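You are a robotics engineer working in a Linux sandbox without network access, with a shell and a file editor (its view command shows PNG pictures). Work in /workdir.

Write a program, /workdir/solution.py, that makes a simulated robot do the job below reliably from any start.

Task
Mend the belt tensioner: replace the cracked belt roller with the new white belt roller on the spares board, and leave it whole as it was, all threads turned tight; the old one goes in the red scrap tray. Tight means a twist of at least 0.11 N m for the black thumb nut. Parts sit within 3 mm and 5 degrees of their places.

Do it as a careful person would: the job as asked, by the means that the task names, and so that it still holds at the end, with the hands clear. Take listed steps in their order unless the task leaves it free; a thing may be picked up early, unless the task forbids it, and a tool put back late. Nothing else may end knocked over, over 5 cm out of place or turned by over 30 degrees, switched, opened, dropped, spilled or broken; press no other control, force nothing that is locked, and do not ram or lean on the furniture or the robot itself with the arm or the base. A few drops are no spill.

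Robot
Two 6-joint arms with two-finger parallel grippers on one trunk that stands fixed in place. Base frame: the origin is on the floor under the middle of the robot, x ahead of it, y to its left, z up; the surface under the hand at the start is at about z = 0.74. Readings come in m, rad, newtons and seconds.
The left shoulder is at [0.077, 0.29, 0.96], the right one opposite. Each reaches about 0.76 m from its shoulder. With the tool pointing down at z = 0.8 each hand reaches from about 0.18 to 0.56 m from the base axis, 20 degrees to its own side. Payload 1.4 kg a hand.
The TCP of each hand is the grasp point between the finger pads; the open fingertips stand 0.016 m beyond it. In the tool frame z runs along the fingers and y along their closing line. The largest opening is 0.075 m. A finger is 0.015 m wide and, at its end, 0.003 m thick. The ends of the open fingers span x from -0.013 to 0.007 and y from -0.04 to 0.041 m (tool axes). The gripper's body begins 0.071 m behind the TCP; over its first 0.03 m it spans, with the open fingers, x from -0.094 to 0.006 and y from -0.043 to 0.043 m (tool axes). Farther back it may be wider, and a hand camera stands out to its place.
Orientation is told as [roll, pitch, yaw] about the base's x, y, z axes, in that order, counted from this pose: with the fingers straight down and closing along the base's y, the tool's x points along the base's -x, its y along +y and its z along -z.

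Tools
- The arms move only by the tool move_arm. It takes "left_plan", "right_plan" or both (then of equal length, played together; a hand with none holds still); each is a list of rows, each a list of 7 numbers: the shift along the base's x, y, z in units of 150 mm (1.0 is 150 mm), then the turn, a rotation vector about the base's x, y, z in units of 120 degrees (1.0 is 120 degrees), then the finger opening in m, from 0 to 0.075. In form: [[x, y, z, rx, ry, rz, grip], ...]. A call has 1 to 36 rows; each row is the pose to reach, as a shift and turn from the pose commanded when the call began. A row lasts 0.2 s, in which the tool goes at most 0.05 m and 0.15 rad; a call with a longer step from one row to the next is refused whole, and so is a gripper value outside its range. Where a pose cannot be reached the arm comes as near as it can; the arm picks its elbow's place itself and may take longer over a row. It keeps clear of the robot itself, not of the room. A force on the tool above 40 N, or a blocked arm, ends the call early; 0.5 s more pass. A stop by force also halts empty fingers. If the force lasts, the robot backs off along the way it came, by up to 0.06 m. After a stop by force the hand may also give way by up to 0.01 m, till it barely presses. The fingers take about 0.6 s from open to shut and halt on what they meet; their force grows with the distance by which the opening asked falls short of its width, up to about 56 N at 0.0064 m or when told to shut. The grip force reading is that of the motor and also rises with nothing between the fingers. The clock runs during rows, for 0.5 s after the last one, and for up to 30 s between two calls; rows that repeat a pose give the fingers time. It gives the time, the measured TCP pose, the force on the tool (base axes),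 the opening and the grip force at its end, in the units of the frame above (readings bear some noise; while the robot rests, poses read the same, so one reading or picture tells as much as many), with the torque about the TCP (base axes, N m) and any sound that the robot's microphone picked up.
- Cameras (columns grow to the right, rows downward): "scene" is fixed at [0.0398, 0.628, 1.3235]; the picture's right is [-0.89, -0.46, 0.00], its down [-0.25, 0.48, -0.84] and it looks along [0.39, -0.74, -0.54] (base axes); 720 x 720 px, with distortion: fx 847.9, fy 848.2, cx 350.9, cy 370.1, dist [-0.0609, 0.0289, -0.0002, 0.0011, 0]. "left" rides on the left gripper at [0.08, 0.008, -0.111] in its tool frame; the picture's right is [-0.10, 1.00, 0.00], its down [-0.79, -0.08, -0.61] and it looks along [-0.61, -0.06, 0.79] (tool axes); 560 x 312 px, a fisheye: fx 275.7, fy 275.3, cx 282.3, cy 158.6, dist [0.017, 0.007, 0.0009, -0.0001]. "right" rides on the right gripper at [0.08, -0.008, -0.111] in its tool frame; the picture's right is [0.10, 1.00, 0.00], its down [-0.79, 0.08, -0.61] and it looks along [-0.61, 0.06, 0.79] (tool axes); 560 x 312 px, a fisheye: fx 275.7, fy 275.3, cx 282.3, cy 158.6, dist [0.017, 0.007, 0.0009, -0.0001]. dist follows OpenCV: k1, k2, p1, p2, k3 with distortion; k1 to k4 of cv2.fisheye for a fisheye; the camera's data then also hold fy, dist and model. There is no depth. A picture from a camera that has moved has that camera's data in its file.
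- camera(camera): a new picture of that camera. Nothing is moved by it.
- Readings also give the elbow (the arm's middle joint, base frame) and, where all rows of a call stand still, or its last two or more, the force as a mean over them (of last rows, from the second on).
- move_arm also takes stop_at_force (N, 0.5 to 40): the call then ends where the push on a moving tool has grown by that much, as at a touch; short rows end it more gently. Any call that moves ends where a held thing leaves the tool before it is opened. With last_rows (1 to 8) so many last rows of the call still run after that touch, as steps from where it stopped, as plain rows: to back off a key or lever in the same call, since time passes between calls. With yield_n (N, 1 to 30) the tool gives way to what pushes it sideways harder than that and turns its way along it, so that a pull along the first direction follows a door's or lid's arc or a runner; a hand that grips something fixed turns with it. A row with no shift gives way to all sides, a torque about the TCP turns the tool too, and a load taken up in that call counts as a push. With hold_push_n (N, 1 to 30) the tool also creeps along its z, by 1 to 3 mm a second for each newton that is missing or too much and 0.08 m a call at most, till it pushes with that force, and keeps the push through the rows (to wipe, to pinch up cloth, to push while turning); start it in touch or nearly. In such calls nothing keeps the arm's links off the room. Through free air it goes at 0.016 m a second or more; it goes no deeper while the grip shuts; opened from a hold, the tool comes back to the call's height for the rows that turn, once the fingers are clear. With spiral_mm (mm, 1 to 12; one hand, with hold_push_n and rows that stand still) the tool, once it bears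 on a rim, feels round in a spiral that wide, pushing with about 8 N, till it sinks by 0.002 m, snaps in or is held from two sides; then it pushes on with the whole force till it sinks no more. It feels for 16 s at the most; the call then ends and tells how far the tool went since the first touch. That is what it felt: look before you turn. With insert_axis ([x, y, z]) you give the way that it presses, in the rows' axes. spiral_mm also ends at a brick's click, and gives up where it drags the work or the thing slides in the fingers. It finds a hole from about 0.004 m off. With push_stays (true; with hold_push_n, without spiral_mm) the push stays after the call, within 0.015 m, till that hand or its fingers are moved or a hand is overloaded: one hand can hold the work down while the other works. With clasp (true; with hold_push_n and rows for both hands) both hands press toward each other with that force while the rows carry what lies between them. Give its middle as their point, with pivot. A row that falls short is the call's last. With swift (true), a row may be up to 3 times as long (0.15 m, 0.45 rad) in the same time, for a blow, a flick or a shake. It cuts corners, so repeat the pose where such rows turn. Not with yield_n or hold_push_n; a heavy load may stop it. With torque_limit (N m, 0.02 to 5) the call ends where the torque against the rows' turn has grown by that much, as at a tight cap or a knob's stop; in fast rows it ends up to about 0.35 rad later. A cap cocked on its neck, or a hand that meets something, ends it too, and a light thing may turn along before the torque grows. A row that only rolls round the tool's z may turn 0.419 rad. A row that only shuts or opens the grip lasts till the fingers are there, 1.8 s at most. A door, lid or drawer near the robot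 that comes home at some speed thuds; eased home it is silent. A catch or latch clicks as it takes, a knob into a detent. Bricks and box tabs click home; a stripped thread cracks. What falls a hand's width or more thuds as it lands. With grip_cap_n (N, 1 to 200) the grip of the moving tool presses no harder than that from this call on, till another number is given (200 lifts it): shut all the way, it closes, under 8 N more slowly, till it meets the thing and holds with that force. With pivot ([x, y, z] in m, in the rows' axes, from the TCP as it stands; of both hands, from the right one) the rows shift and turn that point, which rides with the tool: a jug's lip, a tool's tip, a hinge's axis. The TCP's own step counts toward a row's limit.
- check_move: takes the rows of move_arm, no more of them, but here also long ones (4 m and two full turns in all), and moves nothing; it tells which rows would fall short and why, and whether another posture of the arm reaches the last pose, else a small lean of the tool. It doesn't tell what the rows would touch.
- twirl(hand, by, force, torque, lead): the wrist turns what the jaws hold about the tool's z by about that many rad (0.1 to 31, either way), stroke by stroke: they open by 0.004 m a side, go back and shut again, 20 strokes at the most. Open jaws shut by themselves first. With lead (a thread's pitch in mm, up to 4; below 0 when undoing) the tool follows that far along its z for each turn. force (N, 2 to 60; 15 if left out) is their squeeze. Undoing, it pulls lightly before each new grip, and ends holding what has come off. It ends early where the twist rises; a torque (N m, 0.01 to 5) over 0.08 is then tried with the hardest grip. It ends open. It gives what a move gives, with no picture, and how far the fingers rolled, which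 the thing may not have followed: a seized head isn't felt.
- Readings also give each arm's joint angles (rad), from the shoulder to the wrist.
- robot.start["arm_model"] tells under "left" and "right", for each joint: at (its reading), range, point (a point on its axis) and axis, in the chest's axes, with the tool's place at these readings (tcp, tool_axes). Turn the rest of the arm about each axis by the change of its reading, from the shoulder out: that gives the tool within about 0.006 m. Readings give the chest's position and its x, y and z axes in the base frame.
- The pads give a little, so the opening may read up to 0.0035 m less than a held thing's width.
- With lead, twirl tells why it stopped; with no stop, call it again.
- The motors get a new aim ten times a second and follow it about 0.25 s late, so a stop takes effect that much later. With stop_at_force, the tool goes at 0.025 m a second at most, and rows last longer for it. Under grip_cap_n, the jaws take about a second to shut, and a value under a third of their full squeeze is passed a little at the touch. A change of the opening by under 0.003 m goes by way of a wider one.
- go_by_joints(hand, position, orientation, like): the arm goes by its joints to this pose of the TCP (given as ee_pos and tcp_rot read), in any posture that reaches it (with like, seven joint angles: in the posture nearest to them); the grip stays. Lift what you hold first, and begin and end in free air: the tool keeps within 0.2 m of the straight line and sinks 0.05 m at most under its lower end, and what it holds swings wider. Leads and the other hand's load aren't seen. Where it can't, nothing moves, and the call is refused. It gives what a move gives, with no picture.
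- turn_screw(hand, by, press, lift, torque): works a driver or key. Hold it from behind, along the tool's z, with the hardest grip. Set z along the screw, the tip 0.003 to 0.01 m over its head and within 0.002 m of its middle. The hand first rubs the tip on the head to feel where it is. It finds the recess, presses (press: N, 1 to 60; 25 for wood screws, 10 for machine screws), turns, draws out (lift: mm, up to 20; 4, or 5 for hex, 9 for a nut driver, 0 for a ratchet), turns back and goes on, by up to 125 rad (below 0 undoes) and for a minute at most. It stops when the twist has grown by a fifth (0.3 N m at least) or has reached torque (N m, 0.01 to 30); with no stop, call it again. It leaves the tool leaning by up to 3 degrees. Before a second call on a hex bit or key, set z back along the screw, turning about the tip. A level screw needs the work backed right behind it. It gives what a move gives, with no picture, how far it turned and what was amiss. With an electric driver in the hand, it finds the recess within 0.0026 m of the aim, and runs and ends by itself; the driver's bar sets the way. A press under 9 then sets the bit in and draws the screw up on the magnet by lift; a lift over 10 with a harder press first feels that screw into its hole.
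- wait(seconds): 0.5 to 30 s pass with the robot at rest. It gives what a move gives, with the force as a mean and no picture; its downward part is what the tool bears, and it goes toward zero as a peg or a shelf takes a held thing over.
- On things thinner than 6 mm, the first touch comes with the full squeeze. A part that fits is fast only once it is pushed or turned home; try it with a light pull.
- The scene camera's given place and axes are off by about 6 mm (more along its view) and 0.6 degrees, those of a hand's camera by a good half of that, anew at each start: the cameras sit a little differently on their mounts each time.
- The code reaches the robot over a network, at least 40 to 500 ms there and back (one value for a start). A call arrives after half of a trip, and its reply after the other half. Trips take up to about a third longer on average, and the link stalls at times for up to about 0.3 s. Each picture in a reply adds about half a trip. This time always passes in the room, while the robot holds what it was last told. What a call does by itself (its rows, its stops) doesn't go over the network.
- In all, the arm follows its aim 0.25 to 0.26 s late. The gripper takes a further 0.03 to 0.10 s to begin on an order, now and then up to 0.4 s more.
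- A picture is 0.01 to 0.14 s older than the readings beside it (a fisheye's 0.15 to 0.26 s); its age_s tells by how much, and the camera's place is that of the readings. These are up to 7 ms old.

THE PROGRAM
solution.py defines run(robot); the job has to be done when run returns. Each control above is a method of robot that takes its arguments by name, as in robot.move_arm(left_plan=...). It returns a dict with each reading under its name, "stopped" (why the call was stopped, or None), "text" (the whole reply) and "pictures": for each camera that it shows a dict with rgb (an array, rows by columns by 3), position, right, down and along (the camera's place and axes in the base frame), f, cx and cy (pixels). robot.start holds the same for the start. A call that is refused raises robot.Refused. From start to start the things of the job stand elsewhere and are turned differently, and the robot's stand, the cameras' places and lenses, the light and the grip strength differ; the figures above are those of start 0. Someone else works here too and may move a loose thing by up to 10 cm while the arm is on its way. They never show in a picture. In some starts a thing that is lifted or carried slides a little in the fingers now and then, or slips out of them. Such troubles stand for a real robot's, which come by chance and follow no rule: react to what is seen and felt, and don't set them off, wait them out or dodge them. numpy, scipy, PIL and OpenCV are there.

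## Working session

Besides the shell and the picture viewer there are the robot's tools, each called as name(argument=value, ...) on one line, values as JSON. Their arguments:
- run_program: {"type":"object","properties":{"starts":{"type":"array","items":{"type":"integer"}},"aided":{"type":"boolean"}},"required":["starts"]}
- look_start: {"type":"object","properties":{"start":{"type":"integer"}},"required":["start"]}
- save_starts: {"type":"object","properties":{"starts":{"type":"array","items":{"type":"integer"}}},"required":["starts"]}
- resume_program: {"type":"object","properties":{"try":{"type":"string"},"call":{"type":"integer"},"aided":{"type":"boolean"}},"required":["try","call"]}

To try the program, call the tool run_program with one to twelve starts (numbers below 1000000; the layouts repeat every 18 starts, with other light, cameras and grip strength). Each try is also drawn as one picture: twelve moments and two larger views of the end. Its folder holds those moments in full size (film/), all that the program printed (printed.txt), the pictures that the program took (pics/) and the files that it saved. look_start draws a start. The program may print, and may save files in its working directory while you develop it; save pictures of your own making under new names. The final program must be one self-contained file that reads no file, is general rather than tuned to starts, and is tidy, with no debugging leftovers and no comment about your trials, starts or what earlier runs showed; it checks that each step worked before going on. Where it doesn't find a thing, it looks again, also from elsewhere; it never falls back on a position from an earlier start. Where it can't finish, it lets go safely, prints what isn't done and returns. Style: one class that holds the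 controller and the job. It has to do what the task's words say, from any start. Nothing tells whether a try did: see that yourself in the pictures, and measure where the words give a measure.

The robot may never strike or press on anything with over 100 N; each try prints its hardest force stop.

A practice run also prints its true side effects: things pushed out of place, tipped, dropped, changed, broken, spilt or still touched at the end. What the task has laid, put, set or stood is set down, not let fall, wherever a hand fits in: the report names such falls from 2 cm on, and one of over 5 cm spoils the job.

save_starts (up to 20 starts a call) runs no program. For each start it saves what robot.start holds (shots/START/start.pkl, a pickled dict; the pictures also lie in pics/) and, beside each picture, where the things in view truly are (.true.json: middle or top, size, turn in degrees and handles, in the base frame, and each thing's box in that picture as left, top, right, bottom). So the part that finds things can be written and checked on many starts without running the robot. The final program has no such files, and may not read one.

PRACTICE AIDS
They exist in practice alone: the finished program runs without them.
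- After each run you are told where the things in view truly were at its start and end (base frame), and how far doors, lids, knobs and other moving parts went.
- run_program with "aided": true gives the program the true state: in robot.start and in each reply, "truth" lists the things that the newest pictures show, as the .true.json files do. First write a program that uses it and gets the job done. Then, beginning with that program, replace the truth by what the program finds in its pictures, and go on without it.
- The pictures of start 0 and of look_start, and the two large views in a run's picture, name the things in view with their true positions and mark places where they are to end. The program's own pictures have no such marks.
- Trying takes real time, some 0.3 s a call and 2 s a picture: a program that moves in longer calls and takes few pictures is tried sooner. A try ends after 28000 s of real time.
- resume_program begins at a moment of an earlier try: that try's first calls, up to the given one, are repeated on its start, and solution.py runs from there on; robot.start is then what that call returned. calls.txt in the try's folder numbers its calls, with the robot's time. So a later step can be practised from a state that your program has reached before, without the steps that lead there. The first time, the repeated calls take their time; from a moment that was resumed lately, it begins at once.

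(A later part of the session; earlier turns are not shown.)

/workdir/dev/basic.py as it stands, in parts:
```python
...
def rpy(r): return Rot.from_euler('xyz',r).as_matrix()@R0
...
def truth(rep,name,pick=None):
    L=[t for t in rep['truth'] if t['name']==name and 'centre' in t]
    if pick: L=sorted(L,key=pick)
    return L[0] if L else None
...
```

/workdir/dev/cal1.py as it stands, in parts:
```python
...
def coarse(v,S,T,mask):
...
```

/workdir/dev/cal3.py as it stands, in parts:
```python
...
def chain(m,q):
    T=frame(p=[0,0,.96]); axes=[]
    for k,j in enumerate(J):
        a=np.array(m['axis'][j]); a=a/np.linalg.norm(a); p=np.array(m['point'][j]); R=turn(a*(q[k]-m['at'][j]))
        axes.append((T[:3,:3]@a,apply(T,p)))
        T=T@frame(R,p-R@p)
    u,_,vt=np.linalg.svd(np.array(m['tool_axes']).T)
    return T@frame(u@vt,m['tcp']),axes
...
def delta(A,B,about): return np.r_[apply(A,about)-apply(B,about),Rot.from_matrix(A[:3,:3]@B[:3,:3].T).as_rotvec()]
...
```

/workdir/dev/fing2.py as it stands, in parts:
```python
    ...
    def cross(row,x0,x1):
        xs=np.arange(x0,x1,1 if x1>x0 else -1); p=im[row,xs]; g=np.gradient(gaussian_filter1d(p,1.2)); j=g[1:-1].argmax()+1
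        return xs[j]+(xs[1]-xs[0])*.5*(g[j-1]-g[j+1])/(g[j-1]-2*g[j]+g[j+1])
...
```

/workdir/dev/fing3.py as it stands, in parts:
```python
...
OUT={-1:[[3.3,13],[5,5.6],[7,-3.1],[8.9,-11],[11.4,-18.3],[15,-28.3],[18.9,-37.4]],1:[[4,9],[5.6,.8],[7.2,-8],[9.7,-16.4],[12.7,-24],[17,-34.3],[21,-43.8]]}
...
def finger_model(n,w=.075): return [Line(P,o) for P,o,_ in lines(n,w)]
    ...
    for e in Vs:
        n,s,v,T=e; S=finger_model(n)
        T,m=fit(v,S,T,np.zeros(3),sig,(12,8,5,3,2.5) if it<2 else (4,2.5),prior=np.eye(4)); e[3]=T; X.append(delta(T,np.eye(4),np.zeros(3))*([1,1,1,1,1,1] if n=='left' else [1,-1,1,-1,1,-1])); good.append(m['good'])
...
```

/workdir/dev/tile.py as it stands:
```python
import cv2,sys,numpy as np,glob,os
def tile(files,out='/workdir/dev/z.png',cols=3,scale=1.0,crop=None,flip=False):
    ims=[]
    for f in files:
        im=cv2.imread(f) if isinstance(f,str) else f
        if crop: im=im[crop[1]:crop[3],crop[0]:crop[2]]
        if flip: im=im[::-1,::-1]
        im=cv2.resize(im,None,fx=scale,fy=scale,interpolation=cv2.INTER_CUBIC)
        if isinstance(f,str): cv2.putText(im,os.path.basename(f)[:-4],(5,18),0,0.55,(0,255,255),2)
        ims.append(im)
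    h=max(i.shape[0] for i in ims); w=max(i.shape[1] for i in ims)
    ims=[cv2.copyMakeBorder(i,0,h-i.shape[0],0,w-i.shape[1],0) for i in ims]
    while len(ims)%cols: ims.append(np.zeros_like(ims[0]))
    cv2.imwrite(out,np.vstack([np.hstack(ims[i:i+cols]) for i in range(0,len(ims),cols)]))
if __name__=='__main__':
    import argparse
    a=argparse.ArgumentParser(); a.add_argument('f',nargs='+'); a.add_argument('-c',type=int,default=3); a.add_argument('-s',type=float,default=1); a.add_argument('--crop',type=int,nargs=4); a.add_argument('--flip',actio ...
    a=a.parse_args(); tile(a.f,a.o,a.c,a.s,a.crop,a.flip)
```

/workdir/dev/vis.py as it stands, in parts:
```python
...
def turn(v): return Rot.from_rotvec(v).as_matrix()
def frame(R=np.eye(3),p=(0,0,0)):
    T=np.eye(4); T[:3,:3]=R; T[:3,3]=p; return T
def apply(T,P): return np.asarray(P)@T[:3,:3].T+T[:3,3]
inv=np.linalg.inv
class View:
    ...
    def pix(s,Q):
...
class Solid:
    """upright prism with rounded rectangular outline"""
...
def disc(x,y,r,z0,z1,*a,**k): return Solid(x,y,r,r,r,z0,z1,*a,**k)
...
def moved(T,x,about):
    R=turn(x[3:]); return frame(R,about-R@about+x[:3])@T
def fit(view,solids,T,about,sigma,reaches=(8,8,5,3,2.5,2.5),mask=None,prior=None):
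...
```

View /workdir/dev/z.png

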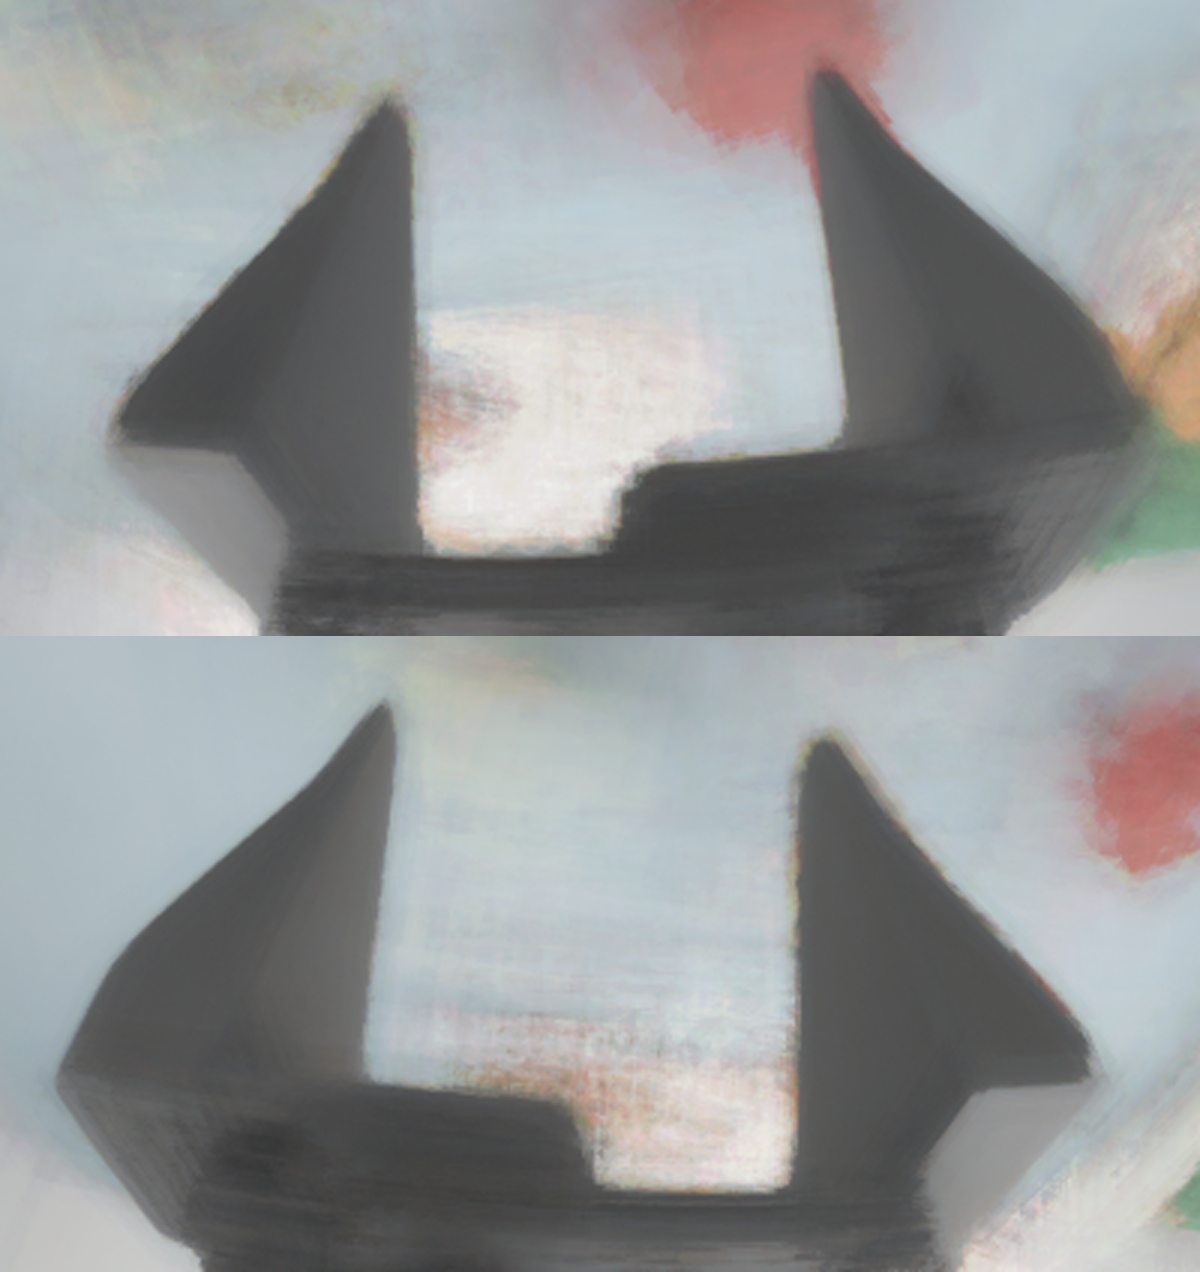

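```bash
cd /workdir; sed -i 's/n,s,v,T=e; S/n,s,v,T=e[:4]; S/' dev/fing3.py; python3 dev/fing3.py
```

```text
0 [-0.28  0.24 -0.56  0.09 -0.06 -0.05] [3.2  2.34 3.58 0.09 0.03 0.05] 0.94 0.56
1 [ 0.01 -0.01  0.02  0.01 -0.01 -0.  ] [3.25 2.37 3.67 0.13 0.05 0.08] 0.98 0.91
2 [-0.    0.    0.03  0.    0.   -0.  ] [3.26 2.37 3.67 0.13 0.05 0.08] 0.98 0.91
3 [ 0.    0.    0.01  0.    0.   -0.  ] [3.26 2.37 3.67 0.13 0.05 0.08] 0.98 0.91
4 [ 0. -0.  0.  0.  0. -0.] [3.26 2.37 3.67 0.13 0.05 0.08] 0.98 0.91
5 [ 0. -0. -0.  0.  0. -0.] [3.26 2.37 3.67 0.13 0.05 0.08] 0.98 0.91
OUT= {-1: [[3.23, 11.91], [4.56, 4.55], [6.05, -4.11], [7.53, -11.97], [10.54, -19.24], [14.73, -29.2], [18.52, -38.26]], 1: [[4.13, 8.21], [5.64, 0.04], [7.02, -8.7], [9.73, -17.07], [13.05, -24.63], [17.28, -34.87], [21.24, -44.32]]}
INN= {-1: [[-4.27, 15.05], [-6.32, 13.55], [-11.16, 8.05], [-15.79, 3.05], [-20.87, -3.95], [-24.8, -9.97], [-30.79, -18.96]], 1: [[-2.85, 13.7], [-5.4, 12.18], [-10.08, 6.66], [-14.91, 1.65], [-19.51, -5.36], [-22.85, -11.36], [-28.14, -20.36]]}
```

View /workdir/dev/z.png

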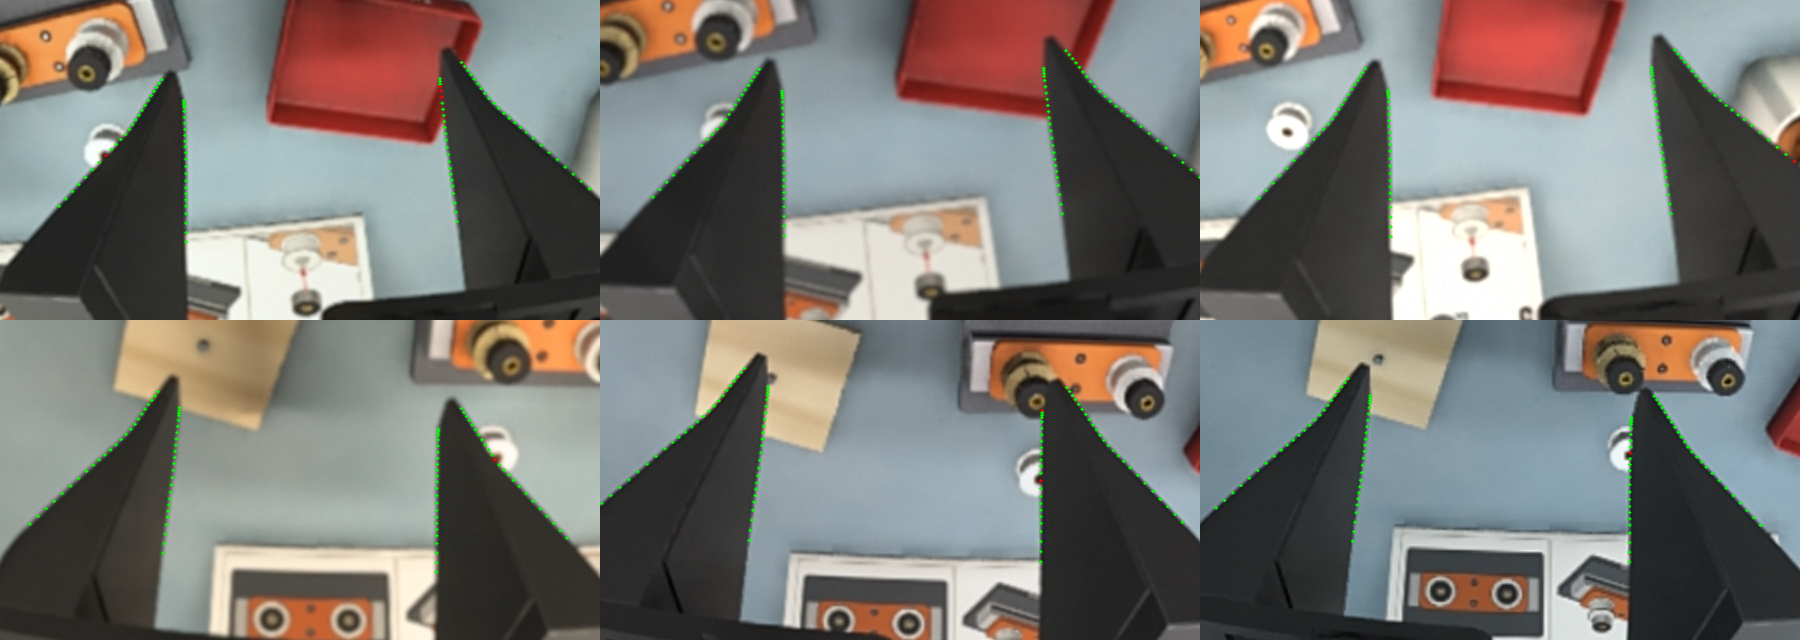

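```bash
cd /workdir; cat > dev/ctl.py <<'E'
import sys,pickle,os; sys.path.insert(0,'/workdir/dev')
from vis import *
from fing3 import finger_model
from cal3 import chain,delta,J as JI
from cal1 import coarse
from basic import rpy,truth
np.set_printoptions(linewidth=200,suppress=True)
LOG=[]; OUT=open('log.txt','a')
def log(*a): print(*a,file=OUT,flush=True)
def save(): pickle.dump(LOG,open('log.pkl','wb'))
def roller(x,z,cue=None,w=.3): return [disc(x,0,.018,z,z+.0025,None),disc(x,0,.015,z+.0025,z+.0175),disc(x,0,.018,z+.0175,z+.02,cue,w,bottom=False)]
def nut(x,z,w=1): return [disc(x,0,.0128,z+.0047,z+.016,'dark',.7*w),disc(x,0,.005,z+.0163,z+.0163,'brass',w)]
def tens(rol=True,nutz=.064,nw=1):
    S=[Solid(0,0,.08,.05,.005,0,.0117,'grey',.4,bottom=False,step=.005),Solid(0,0,.075,.02,.001,.012,.034),Solid(0,0,.0619,.0219,.008,.0338,.04,'orange',1.)]
    S+=[disc(0,y,.004,.0406,.0406,'screw',1.) for y in(-.012,.012)]
    S+=roller(-.038,.043,'bright')+nut(-.038,.064)
    S+=roller(.038,.043) if rol else [disc(.038,0,.005,.04,.064),disc(.038,0,.003,.064,.073)]
    if nutz: S+=nut(.038,nutz,nw)
    return S
def finger_pts(w):
    return [np.array([[.007,s*w/2,.016],[.007,s*(w/2+.004),.014],[-.006,s*w/2,.016],[-.012,s*w/2,.009],[-.06,s*w/2,-.065],[.007,s*(w/2+.025),-.05],[.007,s*(w/2+.027),-.07],[.007,s*w/2,-.07]]) for s in(-1,1)]
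SC=np.array([1e3]*3+[57.3]*3)
class Arm:
    def __init__(s,robot,name,W):
        s.r=robot; s.n=name; s.last=robot.start; s.W=W
        s.am=robot.start['arm_model'][name] if 'arm_model' in robot.start else None
        s.cmd=s.read(); s.g=.075; s.base=np.array([0.06,0.3 if name=='left' else -0.3])
        s.x=np.zeros(18); s.P=np.diag(np.r_[[.035]*6,[.015]*6,[.002]*3,[.005]*3]**2); s.qref=s.q(); s.lastlook=s.read(); s.M=np.eye(4)
    def calib(s,pic):
        v=View(pic); v.pose=inv(s.read())@v.pose; s.nom=v.pose
        s.M,m=fit(v,finger_model(s.n),np.eye(4),np.zeros(3),np.array([.003]*3+[.004]*3),(12,8,5,3,2.5))
        log(s.n,'mount',(delta(s.M,np.eye(4),np.zeros(3))*SC).round(1),m['good'])
    def q(s): return np.array(s.last[s.n+'_joint angles'])[JI]
    def read(s): return frame(rpy(s.last[s.n+'_tcp_rot']),s.last[s.n+'_ee_pos'])
    def width(s): return s.last[s.n+'_gripper_width']
    def corr(s,q,x=None):
        x=s.x if x is None else x
        F=chain(s.am,q+x[:6]+x[6:12]*(q-s.qref))[0]
        return moved(F,x[12:],F[:3,3])@inv(chain(s.am,q)[0])
    def true(s): return s.corr(s.q())@s.read()
    def ik(s,T,q):
        for _ in range(12):
            F,ax=chain(s.am,q); p=F[:3,3]; Jm=np.array([np.r_[np.cross(a,p-c),a] for a,c in ax]).T
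            e=delta(T,F,np.zeros(3)); q=q+np.clip(Jm.T@np.linalg.solve(Jm@Jm.T+1e-5*np.eye(6),e),-.5,.5)
        return q
    def to_read(s,T):
        R=T; q=s.q()
        for _ in range(3): q=s.ik(R,q); R=inv(s.corr(q))@T
        return R
    def view(s,tag=None):
        r=s.r.camera(camera=s.n); v=View(r['pictures'][s.n]); tool=s.read()
        e=dict(tag=tag,cam=s.n,pic=r['pictures'][s.n],read={k:x for k,x in s.last.items() if k not in('pictures','text')},truth=r.get('truth'),M=s.M); LOG.append(e)
        v.incam=inv(s.M)@inv(tool)@v.pose; v.pose=s.true()@v.incam; e['pose']=v.pose; e['tool']=s.true(); v.truth=r.get('truth')
        m=np.zeros((v.h,v.w),np.uint8)
        for P in finger_pts(s.width()): cv2.fillConvexPoly(m,cv2.convexHull(np.round(v.pix(apply(inv(v.incam),P))).astype(np.int32)),1)
        m[235:,100:460]=1; v.mask=cv2.dilate(m,np.ones((7,7),np.uint8))>0
        return v
    def look(s,S,tag=None,first=False,extra=None):
        v=s.view(tag); ab=np.array([.038,0,.07]); T=s.W; mask=v.mask
        if extra is not None: mask=mask|extra(v)
        if first: T=coarse(v,S,T,mask)
        T,m=fit(v,S,T,ab,np.array([.02]*3+[.1]*3),(8,8,5,3,2.5,2.5),mask=mask)
        LOG[-1]['T']=T
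        d=delta(T,s.W,ab); log(s.n,'look',tag,'innov',(d*SC).round(1),'good %.2f'%m['good'],len(m['P']))
        if m['good']<.6: return v
        mv=delta(s.read(),s.lastlook,np.zeros(3)); k=min(1,np.linalg.norm(mv[:3])/.1+np.linalg.norm(mv[3:])/1.); s.lastlook=s.read()
        s.P[12:,12:]+=np.diag(np.r_[[.0005**2+k*.0015**2]*3,[.001**2+k*.003**2]*3])
        q=s.q(); seen=inv(s.corr(q))@T; x0=s.x.copy()
        for _ in range(2):
            h=lambda x:delta(s.corr(q,x)@seen,s.W,ab); r=h(s.x)
            H=np.stack([(h(s.x+1e-5*e)-r)/1e-5 for e in np.eye(18)],1); N=np.linalg.inv(m['H'])*2
            K=s.P@H.T@np.linalg.inv(H@s.P@H.T+N); s.x=x0-K@(r+H@(x0-s.x))
        s.P=(np.eye(18)-K@H)@s.P; v.pose=s.true()@v.incam; LOG[-1]['pose']=v.pose; LOG[-1]['tool']=s.true()
        return v
    def rows(s,poses,grips,**kw):
        rows=[[*map(float,np.r_[(T[:3,3]-s.cmd[:3,3])/.15,Rot.from_matrix(T[:3,:3]@s.cmd[:3,:3].T).as_rotvec()/np.radians(120)]),float(g)] for T,g in zip(poses,grips)]
        s.last=s.r.move_arm(**{s.n+'_plan':rows},**kw); s.cmd=poses[-1]; s.g=grips[-1]; s.show()
        if s.last['stopped']: log('   STOPPED',s.last['stopped']); s.cmd=s.read()
        extra=[l for l in s.last['text'].split('\n') if not l.startswith(('left','right','chest','time'))]
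        if extra: log('   TEXT',extra)
    def show(s):
        l=s.last; log('  ',s.n,'t',l['time_s'],'rel',(apply(inv(s.W),s.true()[:3,3])*1e3).round(1),'lag',(delta(s.read(),s.cmd,np.zeros(3))*SC).round(1),'F',l[s.n+'_contact_force'],l[s.n+'_torque'],'w',s.width(),l[s.n+'_grasp_force'])
    def line(s,T,step=.03,rstep=.12):
        d=delta(T,s.cmd,np.zeros(3)); n=int(max(1,np.ceil(np.linalg.norm(d[:3])/step),np.ceil(np.linalg.norm(d[3:])/rstep)))
        return [moved(s.cmd,d*k/n,s.cmd[:3,3]) for k in range(1,n+1)]
    def go(s,T,g=None,step=.03,hold=1,**kw):
        P=s.line(s.to_read(T),step); P+=[P[-1]]*hold
        s.rows(P,[s.g if g is None else g]*len(P),**kw)
    def settle(s,T,tol=.0007,n=5,gain=.8):
        for i in range(n):
            d=delta(T,s.true(),np.zeros(3))
            if np.linalg.norm(d[:3])<tol: break
            s.rows([moved(s.cmd,d*np.r_[[gain]*3,[.5]*3],s.cmd[:3,3])],[s.g])
    def grip(s,g,**kw): s.rows([s.cmd],[g],**kw)
    def pose(s,p,tilt,dyaw=0,G=(-.003,0,.006),yaw=None):
        yaw=(np.arctan2(p[1]-s.base[1],p[0]-s.base[0]) if yaw is None else yaw)+np.radians(dyaw)
        R=rpy([0,-np.radians(tilt),yaw]); return frame(R,np.array(p)-R@G)
def setup(robot):
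    t=truth(robot.start,'tensioner base'); W=frame(turn([0,0,np.radians(t['yaw'])]),[*t['centre'][:2],.74])
    L,R=Arm(robot,'left',W),Arm(robot,'right',W)
    for A in(L,R): A.calib(robot.start['pictures'][A.n])
    return L,R,W
def tell(v,W):
    for t in v.truth:
        if t['name'] in('black thumb nut','tensioner base','cracked belt roller','white belt roller') and 'centre' in t:
            p=apply(inv(W),t['centre'])
            if p[0]>-.02 or abs(p[1])>.02: log('      ',t['name'],(p*1e3).round(0),t['yaw'],t['tilt'])
E
cat > solution.py <<'E'
import sys; sys.path.insert(0,'/workdir/dev')
from ctl import *
def run(robot):
    L,R,W=setup(robot); A=R
    L.go(frame(rpy([0,0,0]),[.28,.38,1.0]))
    P=lambda z:apply(W,[.038,0,z]); S=tens(); tilt=10
    for i,(z,dy) in enumerate([(.15,0),(.115,-40),(.115,40),(.11,0)]):
        A.go(A.pose(P(z),tilt,dy),hold=2); A.look(S,(z,dy),first=i==0)
    A.go(A.pose(P(.1),tilt,-40),g=.04,hold=2); A.look(S)
    z=.0755
    try:
      for k in range(22):
        T=A.pose(P(z),tilt,-40); A.go(T,g=.04,step=.01); A.settle(T)
        if k%3==0: v=A.look(tens(nutz=z-.0115,nw=.01)); tell(v,W); A.settle(T)
        A.grip(0.0,grip_cap_n=25)
        off=inv(A.to_read(T))@A.cmd
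        poses=[A.to_read(A.pose(P(z+.0003*a/80),tilt,-40+a))@off for a in np.linspace(0,80,12)[1:]]
        A.rows(poses,[0]*len(poses))
        v=A.view(); tell(v,W)
        nz=sorted([apply(inv(W),t['centre']) for t in v.truth if t['name']=='black thumb nut'],key=lambda p:-p[0])[0][2]
        z=nz+.0035
        A.grip(.04)
        poses=[A.to_read(A.pose(P(z),tilt,-40+a)) for a in np.linspace(80,0,12)[1:]]
        A.rows(poses,[.04]*len(poses))
    finally: save()
E
```

```text
(no output)
```

run_program(starts=[0], aided=true)

```text
start 0: the program ran to its end; ended at 308 s after 252 calls; force stops 0; side effects: none; picture: runs/007_start0/film.png
truly, at the start (base frame, m): tensioner base middle [0.386, -0.038, 0.776], turned -85.0 degrees; white belt roller middle [0.382, 0.0, 0.793], turned -85.0 degrees; white belt roller middle [0.495, -0.037, 0.75], turned -144.0 degrees; black thumb nut middle [0.382, 0.0, 0.812], turned -85.0 degrees; black thumb nut middle [0.389, -0.076, 0.812], turned -85.0 degrees; cracked belt roller middle [0.389, -0.076, 0.793], turned -85.0 degrees; red scrap tray top [0.434, 0.172, 0.744], turned 75.0 degrees; spares board middle [0.424, -0.258, 0.747], turned -105.0 degrees; red scrap tray middle [0.434, 0.172, 0.755], turned -105.0 degrees; belt tensioner leaflet middle [0.705, -0.039, 0.873], turned -88.0 degrees
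truly, at the end (base frame, m): tensioner base middle [0.386, -0.038, 0.776], turned -85.0 degrees; white belt roller middle [0.383, 0.0, 0.793], turned -85.0 degrees; white belt roller middle [0.495, -0.037, 0.75], turned -144.0 degrees; black thumb nut middle [0.383, 0.0, 0.812], turned -85.0 degrees; black thumb nut middle [0.389, -0.076, 0.817], turned -155.0 degrees; cracked belt roller middle [0.389, -0.076, 0.793], turned -79.0 degrees; red scrap tray top [0.434, 0.172, 0.744], turned 75.0 degrees; spares board middle [0.424, -0.258, 0.747], turned -105.0 degrees; red scrap tray middle [0.434, 0.172, 0.755], turned -105.0 degrees; belt tensioner leaflet middle [0.705, -0.039, 0.873], turned -88.0 degrees; orange t-shirt middle [0.603, 0.492, 0.788], its own corners (two of the hem, then the upper outer ends) [[0.697, 0.501, 0.748], [0.593, 0.473, 0.746], [0.684, 0.621, 0.756], [0.672, 0.433, 0.745]], the middle of its top edge [0.493, 0.525, 0.748], 12% lying open
```

```bash
cd /workdir; head -52 runs/007_start0/log.txt | cut -c1-190; grep -E "nut|TEXT|STOP" runs/007_start0/log.txt | awk '{printf "%s | ", $0}' | sed 's/ \+/ /g; s/black thumb nut//g'
```

```text
left mount [-4.9 -0.3  4.1  0.  -0.  -0. ] 0.9583333333333334
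right mount [-6.1  2.6  0.8  0.   0.   0. ] 0.9895833333333334
   left t 2.6 rel [-425.1  -67.6  258.9] lag [ 1.6 -0.4 -1.1  0.4 -0.3  0.6] F [-4.4, -1.1, -3.0] [0.05, -0.07, 0.06] w 0.075 0.0
   right t 4.8 rel [ 40.7  -8.5 156.3] lag [-4.9 -1.2  0.9  0.1  0.6 -0.7] F [-7.2, -4.1, -0.4] [-0.01, 0.08, -0.04] w 0.0749 0.0
right look (0.15, 0) innov [ 8.2 16.1  1.3  1.9 -4.5  1.3] good 0.99 195
   right t 7.3 rel [ 37.6  -4.2 122.5] lag [-0.2 -0.4  2.1  0.3  0.3  0.7] F [0.0, 0.0, 1.8] [0.01, 0.11, 0.1] w 0.0749 0.0
right look (0.115, -40) innov [-2.8  0.2  1.1 -0.2 -0.4 -0.2] good 0.77 235
   right t 10.9 rel [ 43.1  -0.4 118.4] lag [ 1.2 -1.3 -1.9 -0.3 -0.2 -0.8] F [-1.4, -0.6, -2.2] [0.0, -0.07, -0.06] w 0.0749 0.0
right look (0.115, 40) innov [ 1.2  2.5  1.2  0.4 -0.2  0.4] good 0.95 245
   right t 13.3 rel [ 39.7  -5.5 116.1] lag [-2.   0.1  0.5  0.1  0.6  0.7] F [1.2, 0.4, 1.8] [-0.02, 0.06, 0.07] w 0.0749 0.0
right look (0.11, 0) innov [ 2.2 -2.2 -2.5 -0.1 -0.2 -0.8] good 0.93 179
   right t 15.8 rel [ 35.3  -2.5 107.2] lag [ 1.2  2.2  1.9  0.4 -0.1  0.7] F [-1.5, -1.0, 0.8] [0.05, 0.02, 0.09] w 0.0399 0.1
right look None innov [-2.2 -1.2  1.  -0.2  0.1 -0.2] good 0.80 233
   right t 17.4 rel [36.6 -5.8 82.5] lag [-1.9  0.5  1.5  0.1  0.4  0.6] F [0.2, -1.3, 3.4] [0.02, 0.06, 0.06] w 0.0399 0.0
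   right t 18.2 rel [36.6 -4.6 81.9] lag [-2.2  1.   2.2  0.2  0.3  0.7] F [-0.4, -0.3, 2.6] [-0.02, 0.08, 0.06] w 0.0399 0.2
   right t 19.0 rel [37.3 -4.2 80.7] lag [-2.3  0.9  1.8  0.2  0.4  0.7] F [-5.3, -3.5, 0.8] [0.02, 0.11, 0.1] w 0.0399 0.0
right look None innov [-0.9 -0.1 -0.5  0.1  0.  -0. ] good 0.99 209
       tensioner base [ 0.  0. 36.] -85.0 0
       white belt roller [  9. 109.  10.] -144.0 0
       black thumb nut [38. -0. 72.] -85.0 0
       cracked belt roller [38. -0. 53.] -85.0 0
   right t 21.0 rel [37.4 -1.6 81.4] lag [-0.5  1.   2.2  0.1  0.1  0.4] F [0.1, 2.6, 2.6] [0.01, 0.03, -0.02] w 0.0246 20.5
   right t 23.9 rel [37.9  0.3 81.4] lag [-0.2  1.4  2.   0.8 -0.  -2.3] F [4.4, 3.3, 5.1] [-0.13, 0.19, -0.06] w 0.0246 21.1
       tensioner base [ 0.  0. 36.] -85.0 0
       white belt roller [  9. 109.  10.] -144.0 0
       black thumb nut [38. -0. 72.] -7.0 0
       cracked belt roller [38. -0. 53.] -85.0 0
   right t 25.0 rel [38.8  0.4 80.5] lag [ 0.   0.6  1.1  0.6  0.  -0.7] F [-6.2, -3.2, 2.0] [0.06, -0.01, -0.06] w 0.0395 0.1
   right t 27.9 rel [35.2 -3.6 81. ] lag [ 0.1  2.1  0.1  0.4 -0.   2. ] F [-2.4, -1.4, 0.1] [0.06, 0.01, 0.04] w 0.0395 0.0
   right t 28.9 rel [34.7 -3.4 80.9] lag [ 0.3  2.6  0.1  0.4 -0.   0.7] F [-1.8, -0.7, 0.5] [0.05, -0.02, 0.11] w 0.0395 0.0
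   right t 29.7 rel [37.1 -5.  80.1] lag [-0.8  2.1 -0.8  0.4  0.3  0.7] F [-0.7, 0.0, -2.2] [0.07, 0.01, 0.09] w 0.0395 0.1
   right t 30.5 rel [38.3 -4.9 80.2] lag [-1.4  0.9 -1.4  0.4  0.4  0.6] F [-0.9, 0.0, -3.1] [0.09, 0.02, 0.1] w 0.0395 0.0
   right t 31.3 rel [38.  -4.  81.3] lag [-1.3  0.4 -0.8  0.4  0.5  0.6] F [-0.9, -1.9, -1.4] [0.07, 0.03, 0.08] w 0.0395 0.0
   right t 32.1 rel [37.9 -4.9 80.9] lag [-2.2 -0.2 -0.9  0.3  0.6  0.7] F [4.9, 4.5, -1.3] [0.05, 0.08, 0.09] w 0.0395 0.0
   right t 32.9 rel [37.8 -4.4 81. ] lag [-2.4 -0.5 -0.8  0.3  0.6  0.7] F [-2.8, -2.8, -0.1] [0.02, 0.06, 0.05] w 0.0395 0.1
   right t 34.5 rel [36.3 -2.4 82.8] lag [-0.6  1.2  1.1  0.3  0.3  0.4] F [0.6, 0.2, 0.4] [0.05, 0.02, 0.07] w 0.0249 21.8
   right t 37.4 rel [37.7 -0.1 82.9] lag [ 0.5  2.2  1.1  0.7  0.1 -2.1] F [-1.7, -0.9, 2.3] [-0.03, 0.14, -0.13] w 0.0249 21.6
       tensioner base [ 0.  0. 36.] -85.0 0
       white belt roller [  9. 109.  10.] -144.0 0
       black thumb nut [38. -0. 72.] 72.0 0
       cracked belt roller [38. -0. 53.] -85.0 0
   right t 38.5 rel [39.7 -2.7 81.1] lag [-1.9 -0.2 -0.8  0.3  0.4 -0.7] F [4.8, 4.5, -0.6] [0.05, 0.09, -0.06] w 0.0398 0.1
   right t 41.4 rel [35.8 -4.2 81.4] lag [-0.5  1.4  0.5  0.3 -0.1  2.1] F [2.2, 1.0, -0.1] [0.09, -0.01, 0.09] w 0.0398 0.2
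   right t 42.4 rel [35.9 -4.  81.3] lag [-0.2  1.3  0.5  0.4 -0.1  1. ] F [1.7, 1.2, 0.0] [0.07, 0.0, 0.07] w 0.0398 0.1
   right t 43.2 rel [36.4 -3.8 82.1] lag [-0.1  1.9  1.6  0.4 -0.1  0.6] F [-5.9, -5.0, -0.2] [0.05, 0.02, 0.08] w 0.0398 0.0
   right t 44.0 rel [36.8 -3.6 82.1] lag [ 0.2  2.2  2.5  0.5 -0.1  0.6] F [-3.7, -2.6, 1.2] [0.07, 0.01, 0.11] w 0.0398 0.0
   right t 44.8 rel [38.3 -5.4 80.9] lag [-1.2  0.8  2.2  0.4  0.3  0.6] F [-0.4, 0.8, 1.6] [0.02, 0.02, 0.06] w 0.0398 0.0
   right t 45.5 rel [37.3 -3.9 80.5] lag [-0.8  1.   1.9  0.5  0.3  0.7] F [-5.7, -4.1, 0.6] [0.03, 0.0, 0.08] w 0.0398 0.1
   right t 47.1 rel [36.9 -3.8 81. ] lag [-0.8  1.4  2.4  0.6  0.3  0.6] F [0.2, 0.8, 3.7] [-0.08, 0.15, 0.01] w 0.025 21.7
   right t 50.0 rel [40.4 -0.3 81.2] lag [-0.5  0.9  2.3  0.3  0.3 -2.2] F [2.2, 3.7, 6.0] [-0.08, 0.0, -0.12] w 0.025 21.6
       tensioner base [ 0.  0. 36.] -85.0 0
       white belt roller [  9. 109.  10.] -144.0 0
  [38. -0. 72.] -85.0 0 |  [38. -0. 72.] -7.0 0 |  [38. -0. 72.] 72.0 0 |  [38. -0. 73.] 150.0 0 |  [38. -0. 73.] 150.0 0 |  [38. -0. 73.] -131.0 0 |  [38. -0. 73.] -53.0 0 |  [38. -0. 73.] 26.0 0 |  [38. -0. 73.] 26.0 0 |  [38. -0. 73.] 105.0 0 |  [38. -0. 74.] -177.0 0 |  [38. -0. 74.] -99.0 0 |  [38. -0. 74.] -98.0 0 |  [38. -0. 74.] -20.0 0 |  [38. -0. 74.] 58.0 0 |  [38. -0. 75.] 137.0 0 |  [38. -0. 75.] 138.0 0 |  [38. -0. 75.] -145.0 0 |  [38. -0. 75.] -66.0 0 |  [38. -0. 75.] 12.0 0 |  [38. -0. 75.] 13.0 0 |  [38. -0. 75.] 91.0 0 |  [38. -0. 76.] 169.0 0 |  [38. -0. 76.] -112.0 0 |  [38. -0. 76.] -112.0 0 |  [38. -0. 76.] -33.0 0 |  [38. -0. 76.] 46.0 0 |  [38. -0. 76.] 125.0 0 |  [38. -0. 76.] 125.0 0 |  [38. -0. 77.] -156.0 0 | 
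```

```bash
cd /workdir; cd runs/007_start0/pics; python3 ../../../dev/tile.py $(ls *_right.png | sed -n '7p;8p;9p;10p;30p;35p') -c 3 -s 2 --crop 130 20 430 230
```

```text
(no output)
```

View /workdir/dev/z.png

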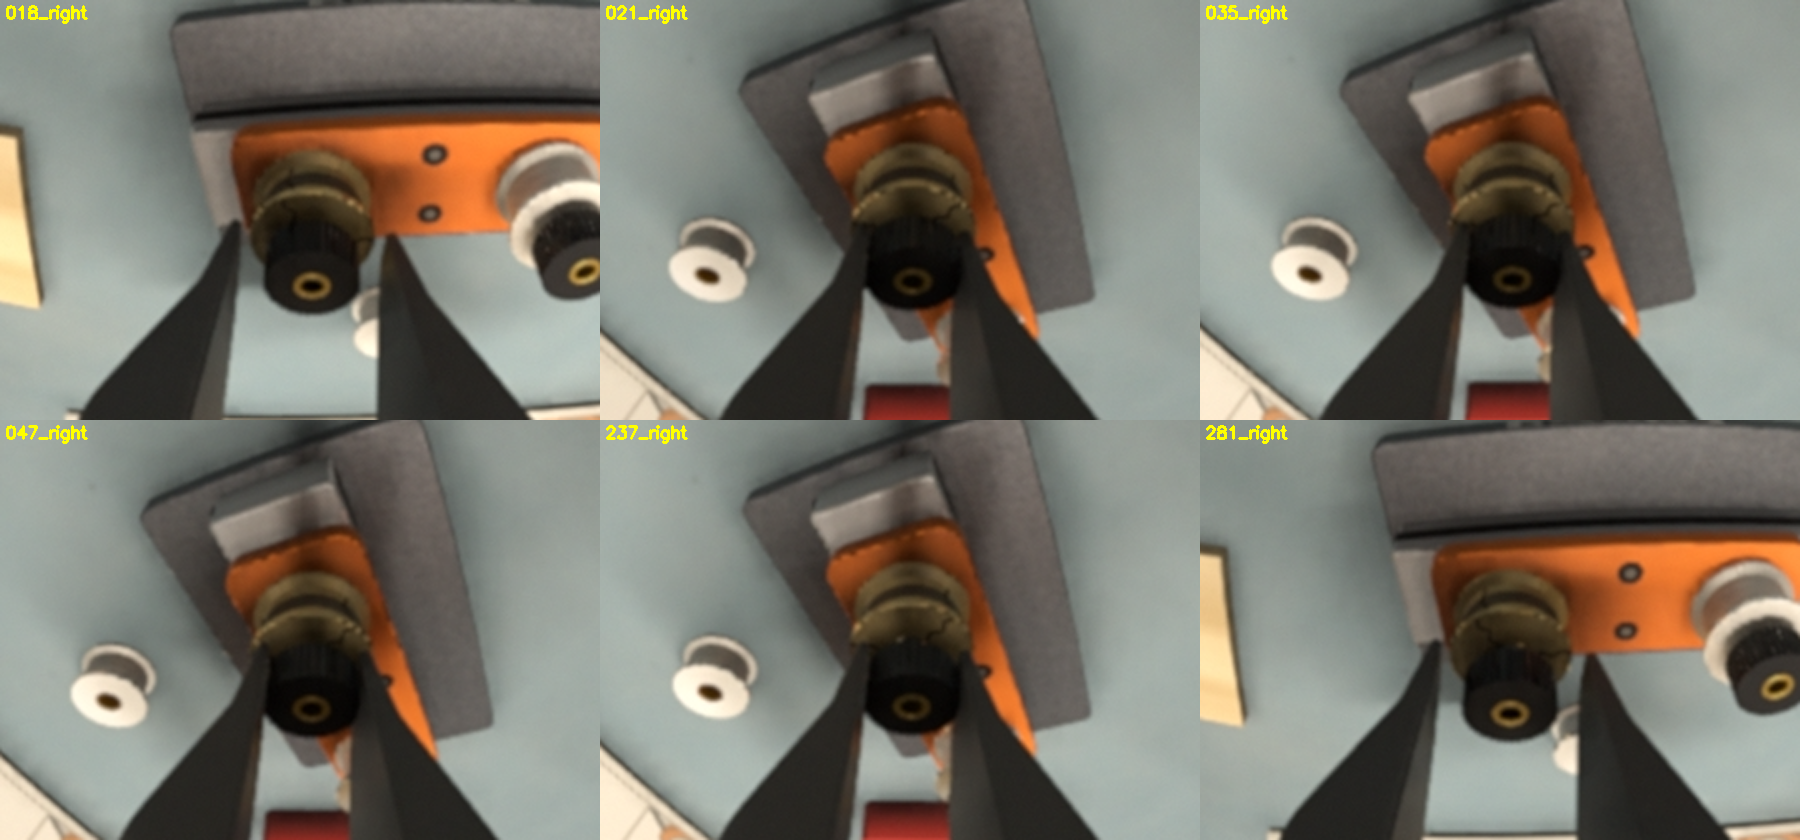

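```bash
cd /workdir; cat >> dev/ctl.py <<'E'
class Counted:
    def __init__(s,r,n=0): s._r=r; s.n=n; s.start=r.start; s.Refused=r.Refused
    def __getattr__(s,k):
        f=getattr(s._r,k)
        def g(*a,**kw): s.n+=1; return f(*a,**kw)
        return g
def checkpoint(robot,arms,name):
    pickle.dump((robot.n,[{k:v for k,v in A.__dict__.items() if k!='r'} for A in arms]),open(f'ck_{name}.pkl','wb')); log('CHECKPOINT',name,robot.n)
def restore(robot,path):
    n,D=pickle.load(open(path,'rb')); robot=Counted(robot,n); arms=[]
    for d in D:
        A=Arm.__new__(Arm); A.__dict__.update(d); A.r=robot; arms.append(A)
    return robot,arms[0],arms[1],arms[0].W
def true_in(v,W,name):
    return sorted([(apply(inv(W),t['centre']),t['yaw'],t['tilt']) for t in v.truth if t['name']==name and 'centre' in t],key=lambda p:-p[0][0])[0]
E
cat > solution.py <<'E'
import sys; sys.path.insert(0,'/workdir/dev')
from ctl import *
def run(robot):
    robot=Counted(robot)
    L,R,W=setup(robot); A=R
    L.go(frame(rpy([0,0,0]),[.28,.38,1.0]))
    P=lambda z:apply(W,[.038,0,z]); S=tens(); tilt=10; h=65
    for i,(z,dy) in enumerate([(.15,0),(.11,h),(.11,0),(.11,-h)]):
        A.go(A.pose(P(z),tilt,dy),hold=2); A.look(S,(z,dy),first=i==0)
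    z=.0755; turned=0
    try:
      T=A.pose(P(z),tilt,-h); A.go(T,g=.04,step=.01); A.look(S); A.settle(T)
      for k in range(32):
        A.grip(0.0,grip_cap_n=25)
        poses=[A.to_read(A.pose(P(z+.001*a/360),tilt,-h+a)) for a in np.linspace(0,2*h,18)[1:]]
        A.rows(poses,[0]*len(poses)); turned+=2*h-2; z=.0755+turned/360*.001
        if turned>5.5*360:
            z0=A.read()[2,3]; c=A.cmd.copy()
            A.rows([frame(p=[0,0,.006])@c]*2,[0,0]); dz=A.read()[2,3]-z0
            v=A.view(); log('PULL',k,turned/360,round(dz*1e3,1),A.last['right_contact_force'],true_in(v,W,'black thumb nut'),true_in(v,W,'tensioner base'))
            if true_in(v,W,'black thumb nut')[0][2]>z-.0035+.002: break
            A.rows([c],[0])
        A.grip(.04)
        poses=[A.to_read(A.pose(P(z),tilt,-h+a)) for a in np.linspace(2*h,0,18)[1:]]
        A.rows(poses,[.04]*len(poses))
      checkpoint(robot,(L,R),'off')
      A.go(A.pose(P(.115),tilt,h),step=.01); A.view()
      A.go(A.pose(P(.115),tilt,0)); A.view()
    finally: save()
E
```

```text
(no output)
```

run_program(starts=[0], aided=true)

```text
start 0: the program ran to its end; ended at 234 s after 102 calls; force stops 0; side effects: tensioner nut b is still touched; picture: runs/008_start0/film.png
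truly, at the start (base frame, m): tensioner base middle [0.386, -0.038, 0.776], turned -85.0 degrees; white belt roller middle [0.382, 0.0, 0.793], turned -85.0 degrees; white belt roller middle [0.495, -0.037, 0.75], turned -144.0 degrees; black thumb nut middle [0.382, 0.0, 0.812], turned -85.0 degrees; black thumb nut middle [0.389, -0.076, 0.812], turned -85.0 degrees; cracked belt roller middle [0.389, -0.076, 0.793], turned -85.0 degrees; red scrap tray top [0.434, 0.172, 0.744], turned 75.0 degrees; spares board middle [0.424, -0.258, 0.747], turned -105.0 degrees; red scrap tray middle [0.434, 0.172, 0.755], turned -105.0 degrees; belt tensioner leaflet middle [0.705, -0.039, 0.873], turned -88.0 degrees
truly, at the end (base frame, m): tensioner base middle [0.385, -0.038, 0.776], turned -85.0 degrees; white belt roller middle [0.382, 0.0, 0.793], turned -85.0 degrees; white belt roller middle [0.495, -0.037, 0.75], turned -144.0 degrees; black thumb nut middle [0.382, 0.0, 0.812], turned -85.0 degrees; black thumb nut middle [0.386, -0.073, 0.849], turned 133.0 degrees; cracked belt roller middle [0.388, -0.076, 0.793], turned -112.0 degrees; red scrap tray top [0.434, 0.172, 0.744], turned 75.0 degrees; spares board middle [0.424, -0.258, 0.747], turned -105.0 degrees; red scrap tray middle [0.434, 0.172, 0.755], turned -105.0 degrees; belt tensioner leaflet middle [0.705, -0.039, 0.873], turned -88.0 degrees; orange t-shirt middle [0.603, 0.492, 0.788], its own corners (two of the hem, then the upper outer ends) [[0.697, 0.501, 0.748], [0.593, 0.473, 0.746], [0.684, 0.621, 0.756], [0.672, 0.433, 0.745]], the middle of its top edge [0.493, 0.525, 0.748], 12% lying open
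```

```bash
cd /workdir; grep -E "PULL|TEXT|STOP|CHECK|look" runs/008_start0/log.txt | cut -c1-220; tail -14 runs/008_start0/log.txt | cut -c1-170;  cd runs/008_start0/pics; python3 ../../../dev/tile.py $(ls *_right.png | tail -3) -c 3 -s 2 --crop 130 0 430 230
```

```text
right look (0.15, 0) innov [ 7.8 16.3  1.1  2.  -4.4  1.3] good 0.97 194
right look (0.11, 65) innov [-1.1  2.7  1.9  0.1 -0.7  0.4] good 0.97 243
right look (0.11, 0) innov [ 1.6 -2.6 -1.3  0.2 -0.1 -0.7] good 0.96 177
right look (0.11, -65) innov [-3.  -0.9  1.2 -0.3  0.3  0.4] good 0.79 223
right look None innov [-0.9  1.3 -1.2  0.1  0.4  0.5] good 0.96 219
PULL 15 5.688888888888889 2.1 [-5.5, -4.4, -11.6] (array([ 0.03712067, -0.00023618,  0.079     ]), 171.0, 0) (array([0.   , 0.   , 0.037]), -85.0, 1)
PULL 16 6.044444444444444 2.2 [0.6, -0.1, -4.6] (array([ 0.03802971, -0.00131953,  0.079     ]), -61.0, 0) (array([-0.00008716, -0.00099619,  0.036     ]), -85.0, 0)
PULL 17 6.4 2.1 [-0.9, 0.2, -3.5] (array([ 0.03802971, -0.00131953,  0.08      ]), 69.0, 0) (array([-0.00008716, -0.00099619,  0.036     ]), -85.0, 0)
PULL 18 6.7555555555555555 3.8 [3.9, 1.4, -3.9] (array([ 0.03811687, -0.00032333,  0.082     ]), -163.0, 0) (array([-0.00008716, -0.00099619,  0.036     ]), -85.0, 0)
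CHECKPOINT off 98
   right t 211.0 rel [36.3 -4.5 86.5] lag [-1.2 -0.8 -0.5 -0.   0.3  0.6] F [4.8, 3.2, 2.7] [-0.05, 0.03, 0.02] w 0.0249 21.6
   right t 215.2 rel [41.5  0.7 87.1] lag [ 0.4  0.5 -0.1  0.2 -0.3 -2. ] F [-0.7, 0.0, 1.7] [-0.02, -0.09, -0.05] w 0.0249 22.0
   right t 216.2 rel [43.   1.3 89.2] lag [ 1.1 -1.  -4.  -0.2 -0.2 -0.7] F [-0.9, 0.2, -3.5] [0.04, -0.04, -0.02] w 0.0249 21.5
PULL 17 6.4 2.1 [-0.9, 0.2, -3.5] (array([ 0.03802971, -0.00131953,  0.08      ]), 69.0, 0) (array([-0.00008716, -0.00099619,  0.036     ]), -85.0, 0)
   right t 217.0 rel [42.8  0.2 86.5] lag [-0.  -0.8 -0.7 -0.1 -0.3 -0.5] F [2.9, 2.6, 1.2] [-0.03, 0.04, -0.05] w 0.0249 21.8
   right t 218.0 rel [42.1  0.2 86.6] lag [-0.1 -0.1 -0.6 -0.2 -0.3 -0.4] F [-1.0, -0.9, -1.1] [-0.03, 0.0, -0.01] w 0.0403 0.1
   right t 222.2 rel [33.5 -3.2 86.9] lag [-0.3  2.2 -0.3  0.3 -0.2  1.9] F [1.2, 1.0, 0.2] [0.11, 0.0, 0.09] w 0.0403 0.0
   right t 223.8 rel [36.1 -4.8 86.9] lag [-1.6 -0.6 -0.5 -0.   0.3  0.4] F [1.2, 1.0, 1.9] [-0.05, 0.02, 0.04] w 0.0247 21.0
   right t 228.0 rel [42.3  0.9 87.4] lag [ 0.7 -0.3 -0.2  0.2  0.1 -2.1] F [-5.1, -4.0, 0.1] [0.01, -0.07, -0.11] w 0.0247 20.8
   right t 228.9 rel [42.1  1.3 91.3] lag [ 1.  -0.1 -2.4  0.1  0.1 -0.7] F [3.9, 1.4, -3.9] [0.02, -0.05, -0.05] w 0.0247 20.3
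PULL 18 6.7555555555555555 3.8 [3.9, 1.4, -3.9] (array([ 0.03811687, -0.00032333,  0.082     ]), -163.0, 0) (array([-0.00008716, -0.00099619,  0.036     ]), -85.0, 0)
CHECKPOINT off 98
   right t 230.6 rel [ 43.5   0.4 116.9] lag [ 0.3 -1.5 -3.5  0.   0.1 -0.7] F [1.1, -0.1, -3.4] [-0.01, -0.04, -0.05] w 0.0247 20.4
   right t 233.6 rel [ 39.4  -5.  119. ] lag [-1.6  0.4 -1.6 -0.   0.6  1. ] F [-4.4, -3.3, -1.3] [0.04, 0.08, 0.05] w 0.0247 20.6
```

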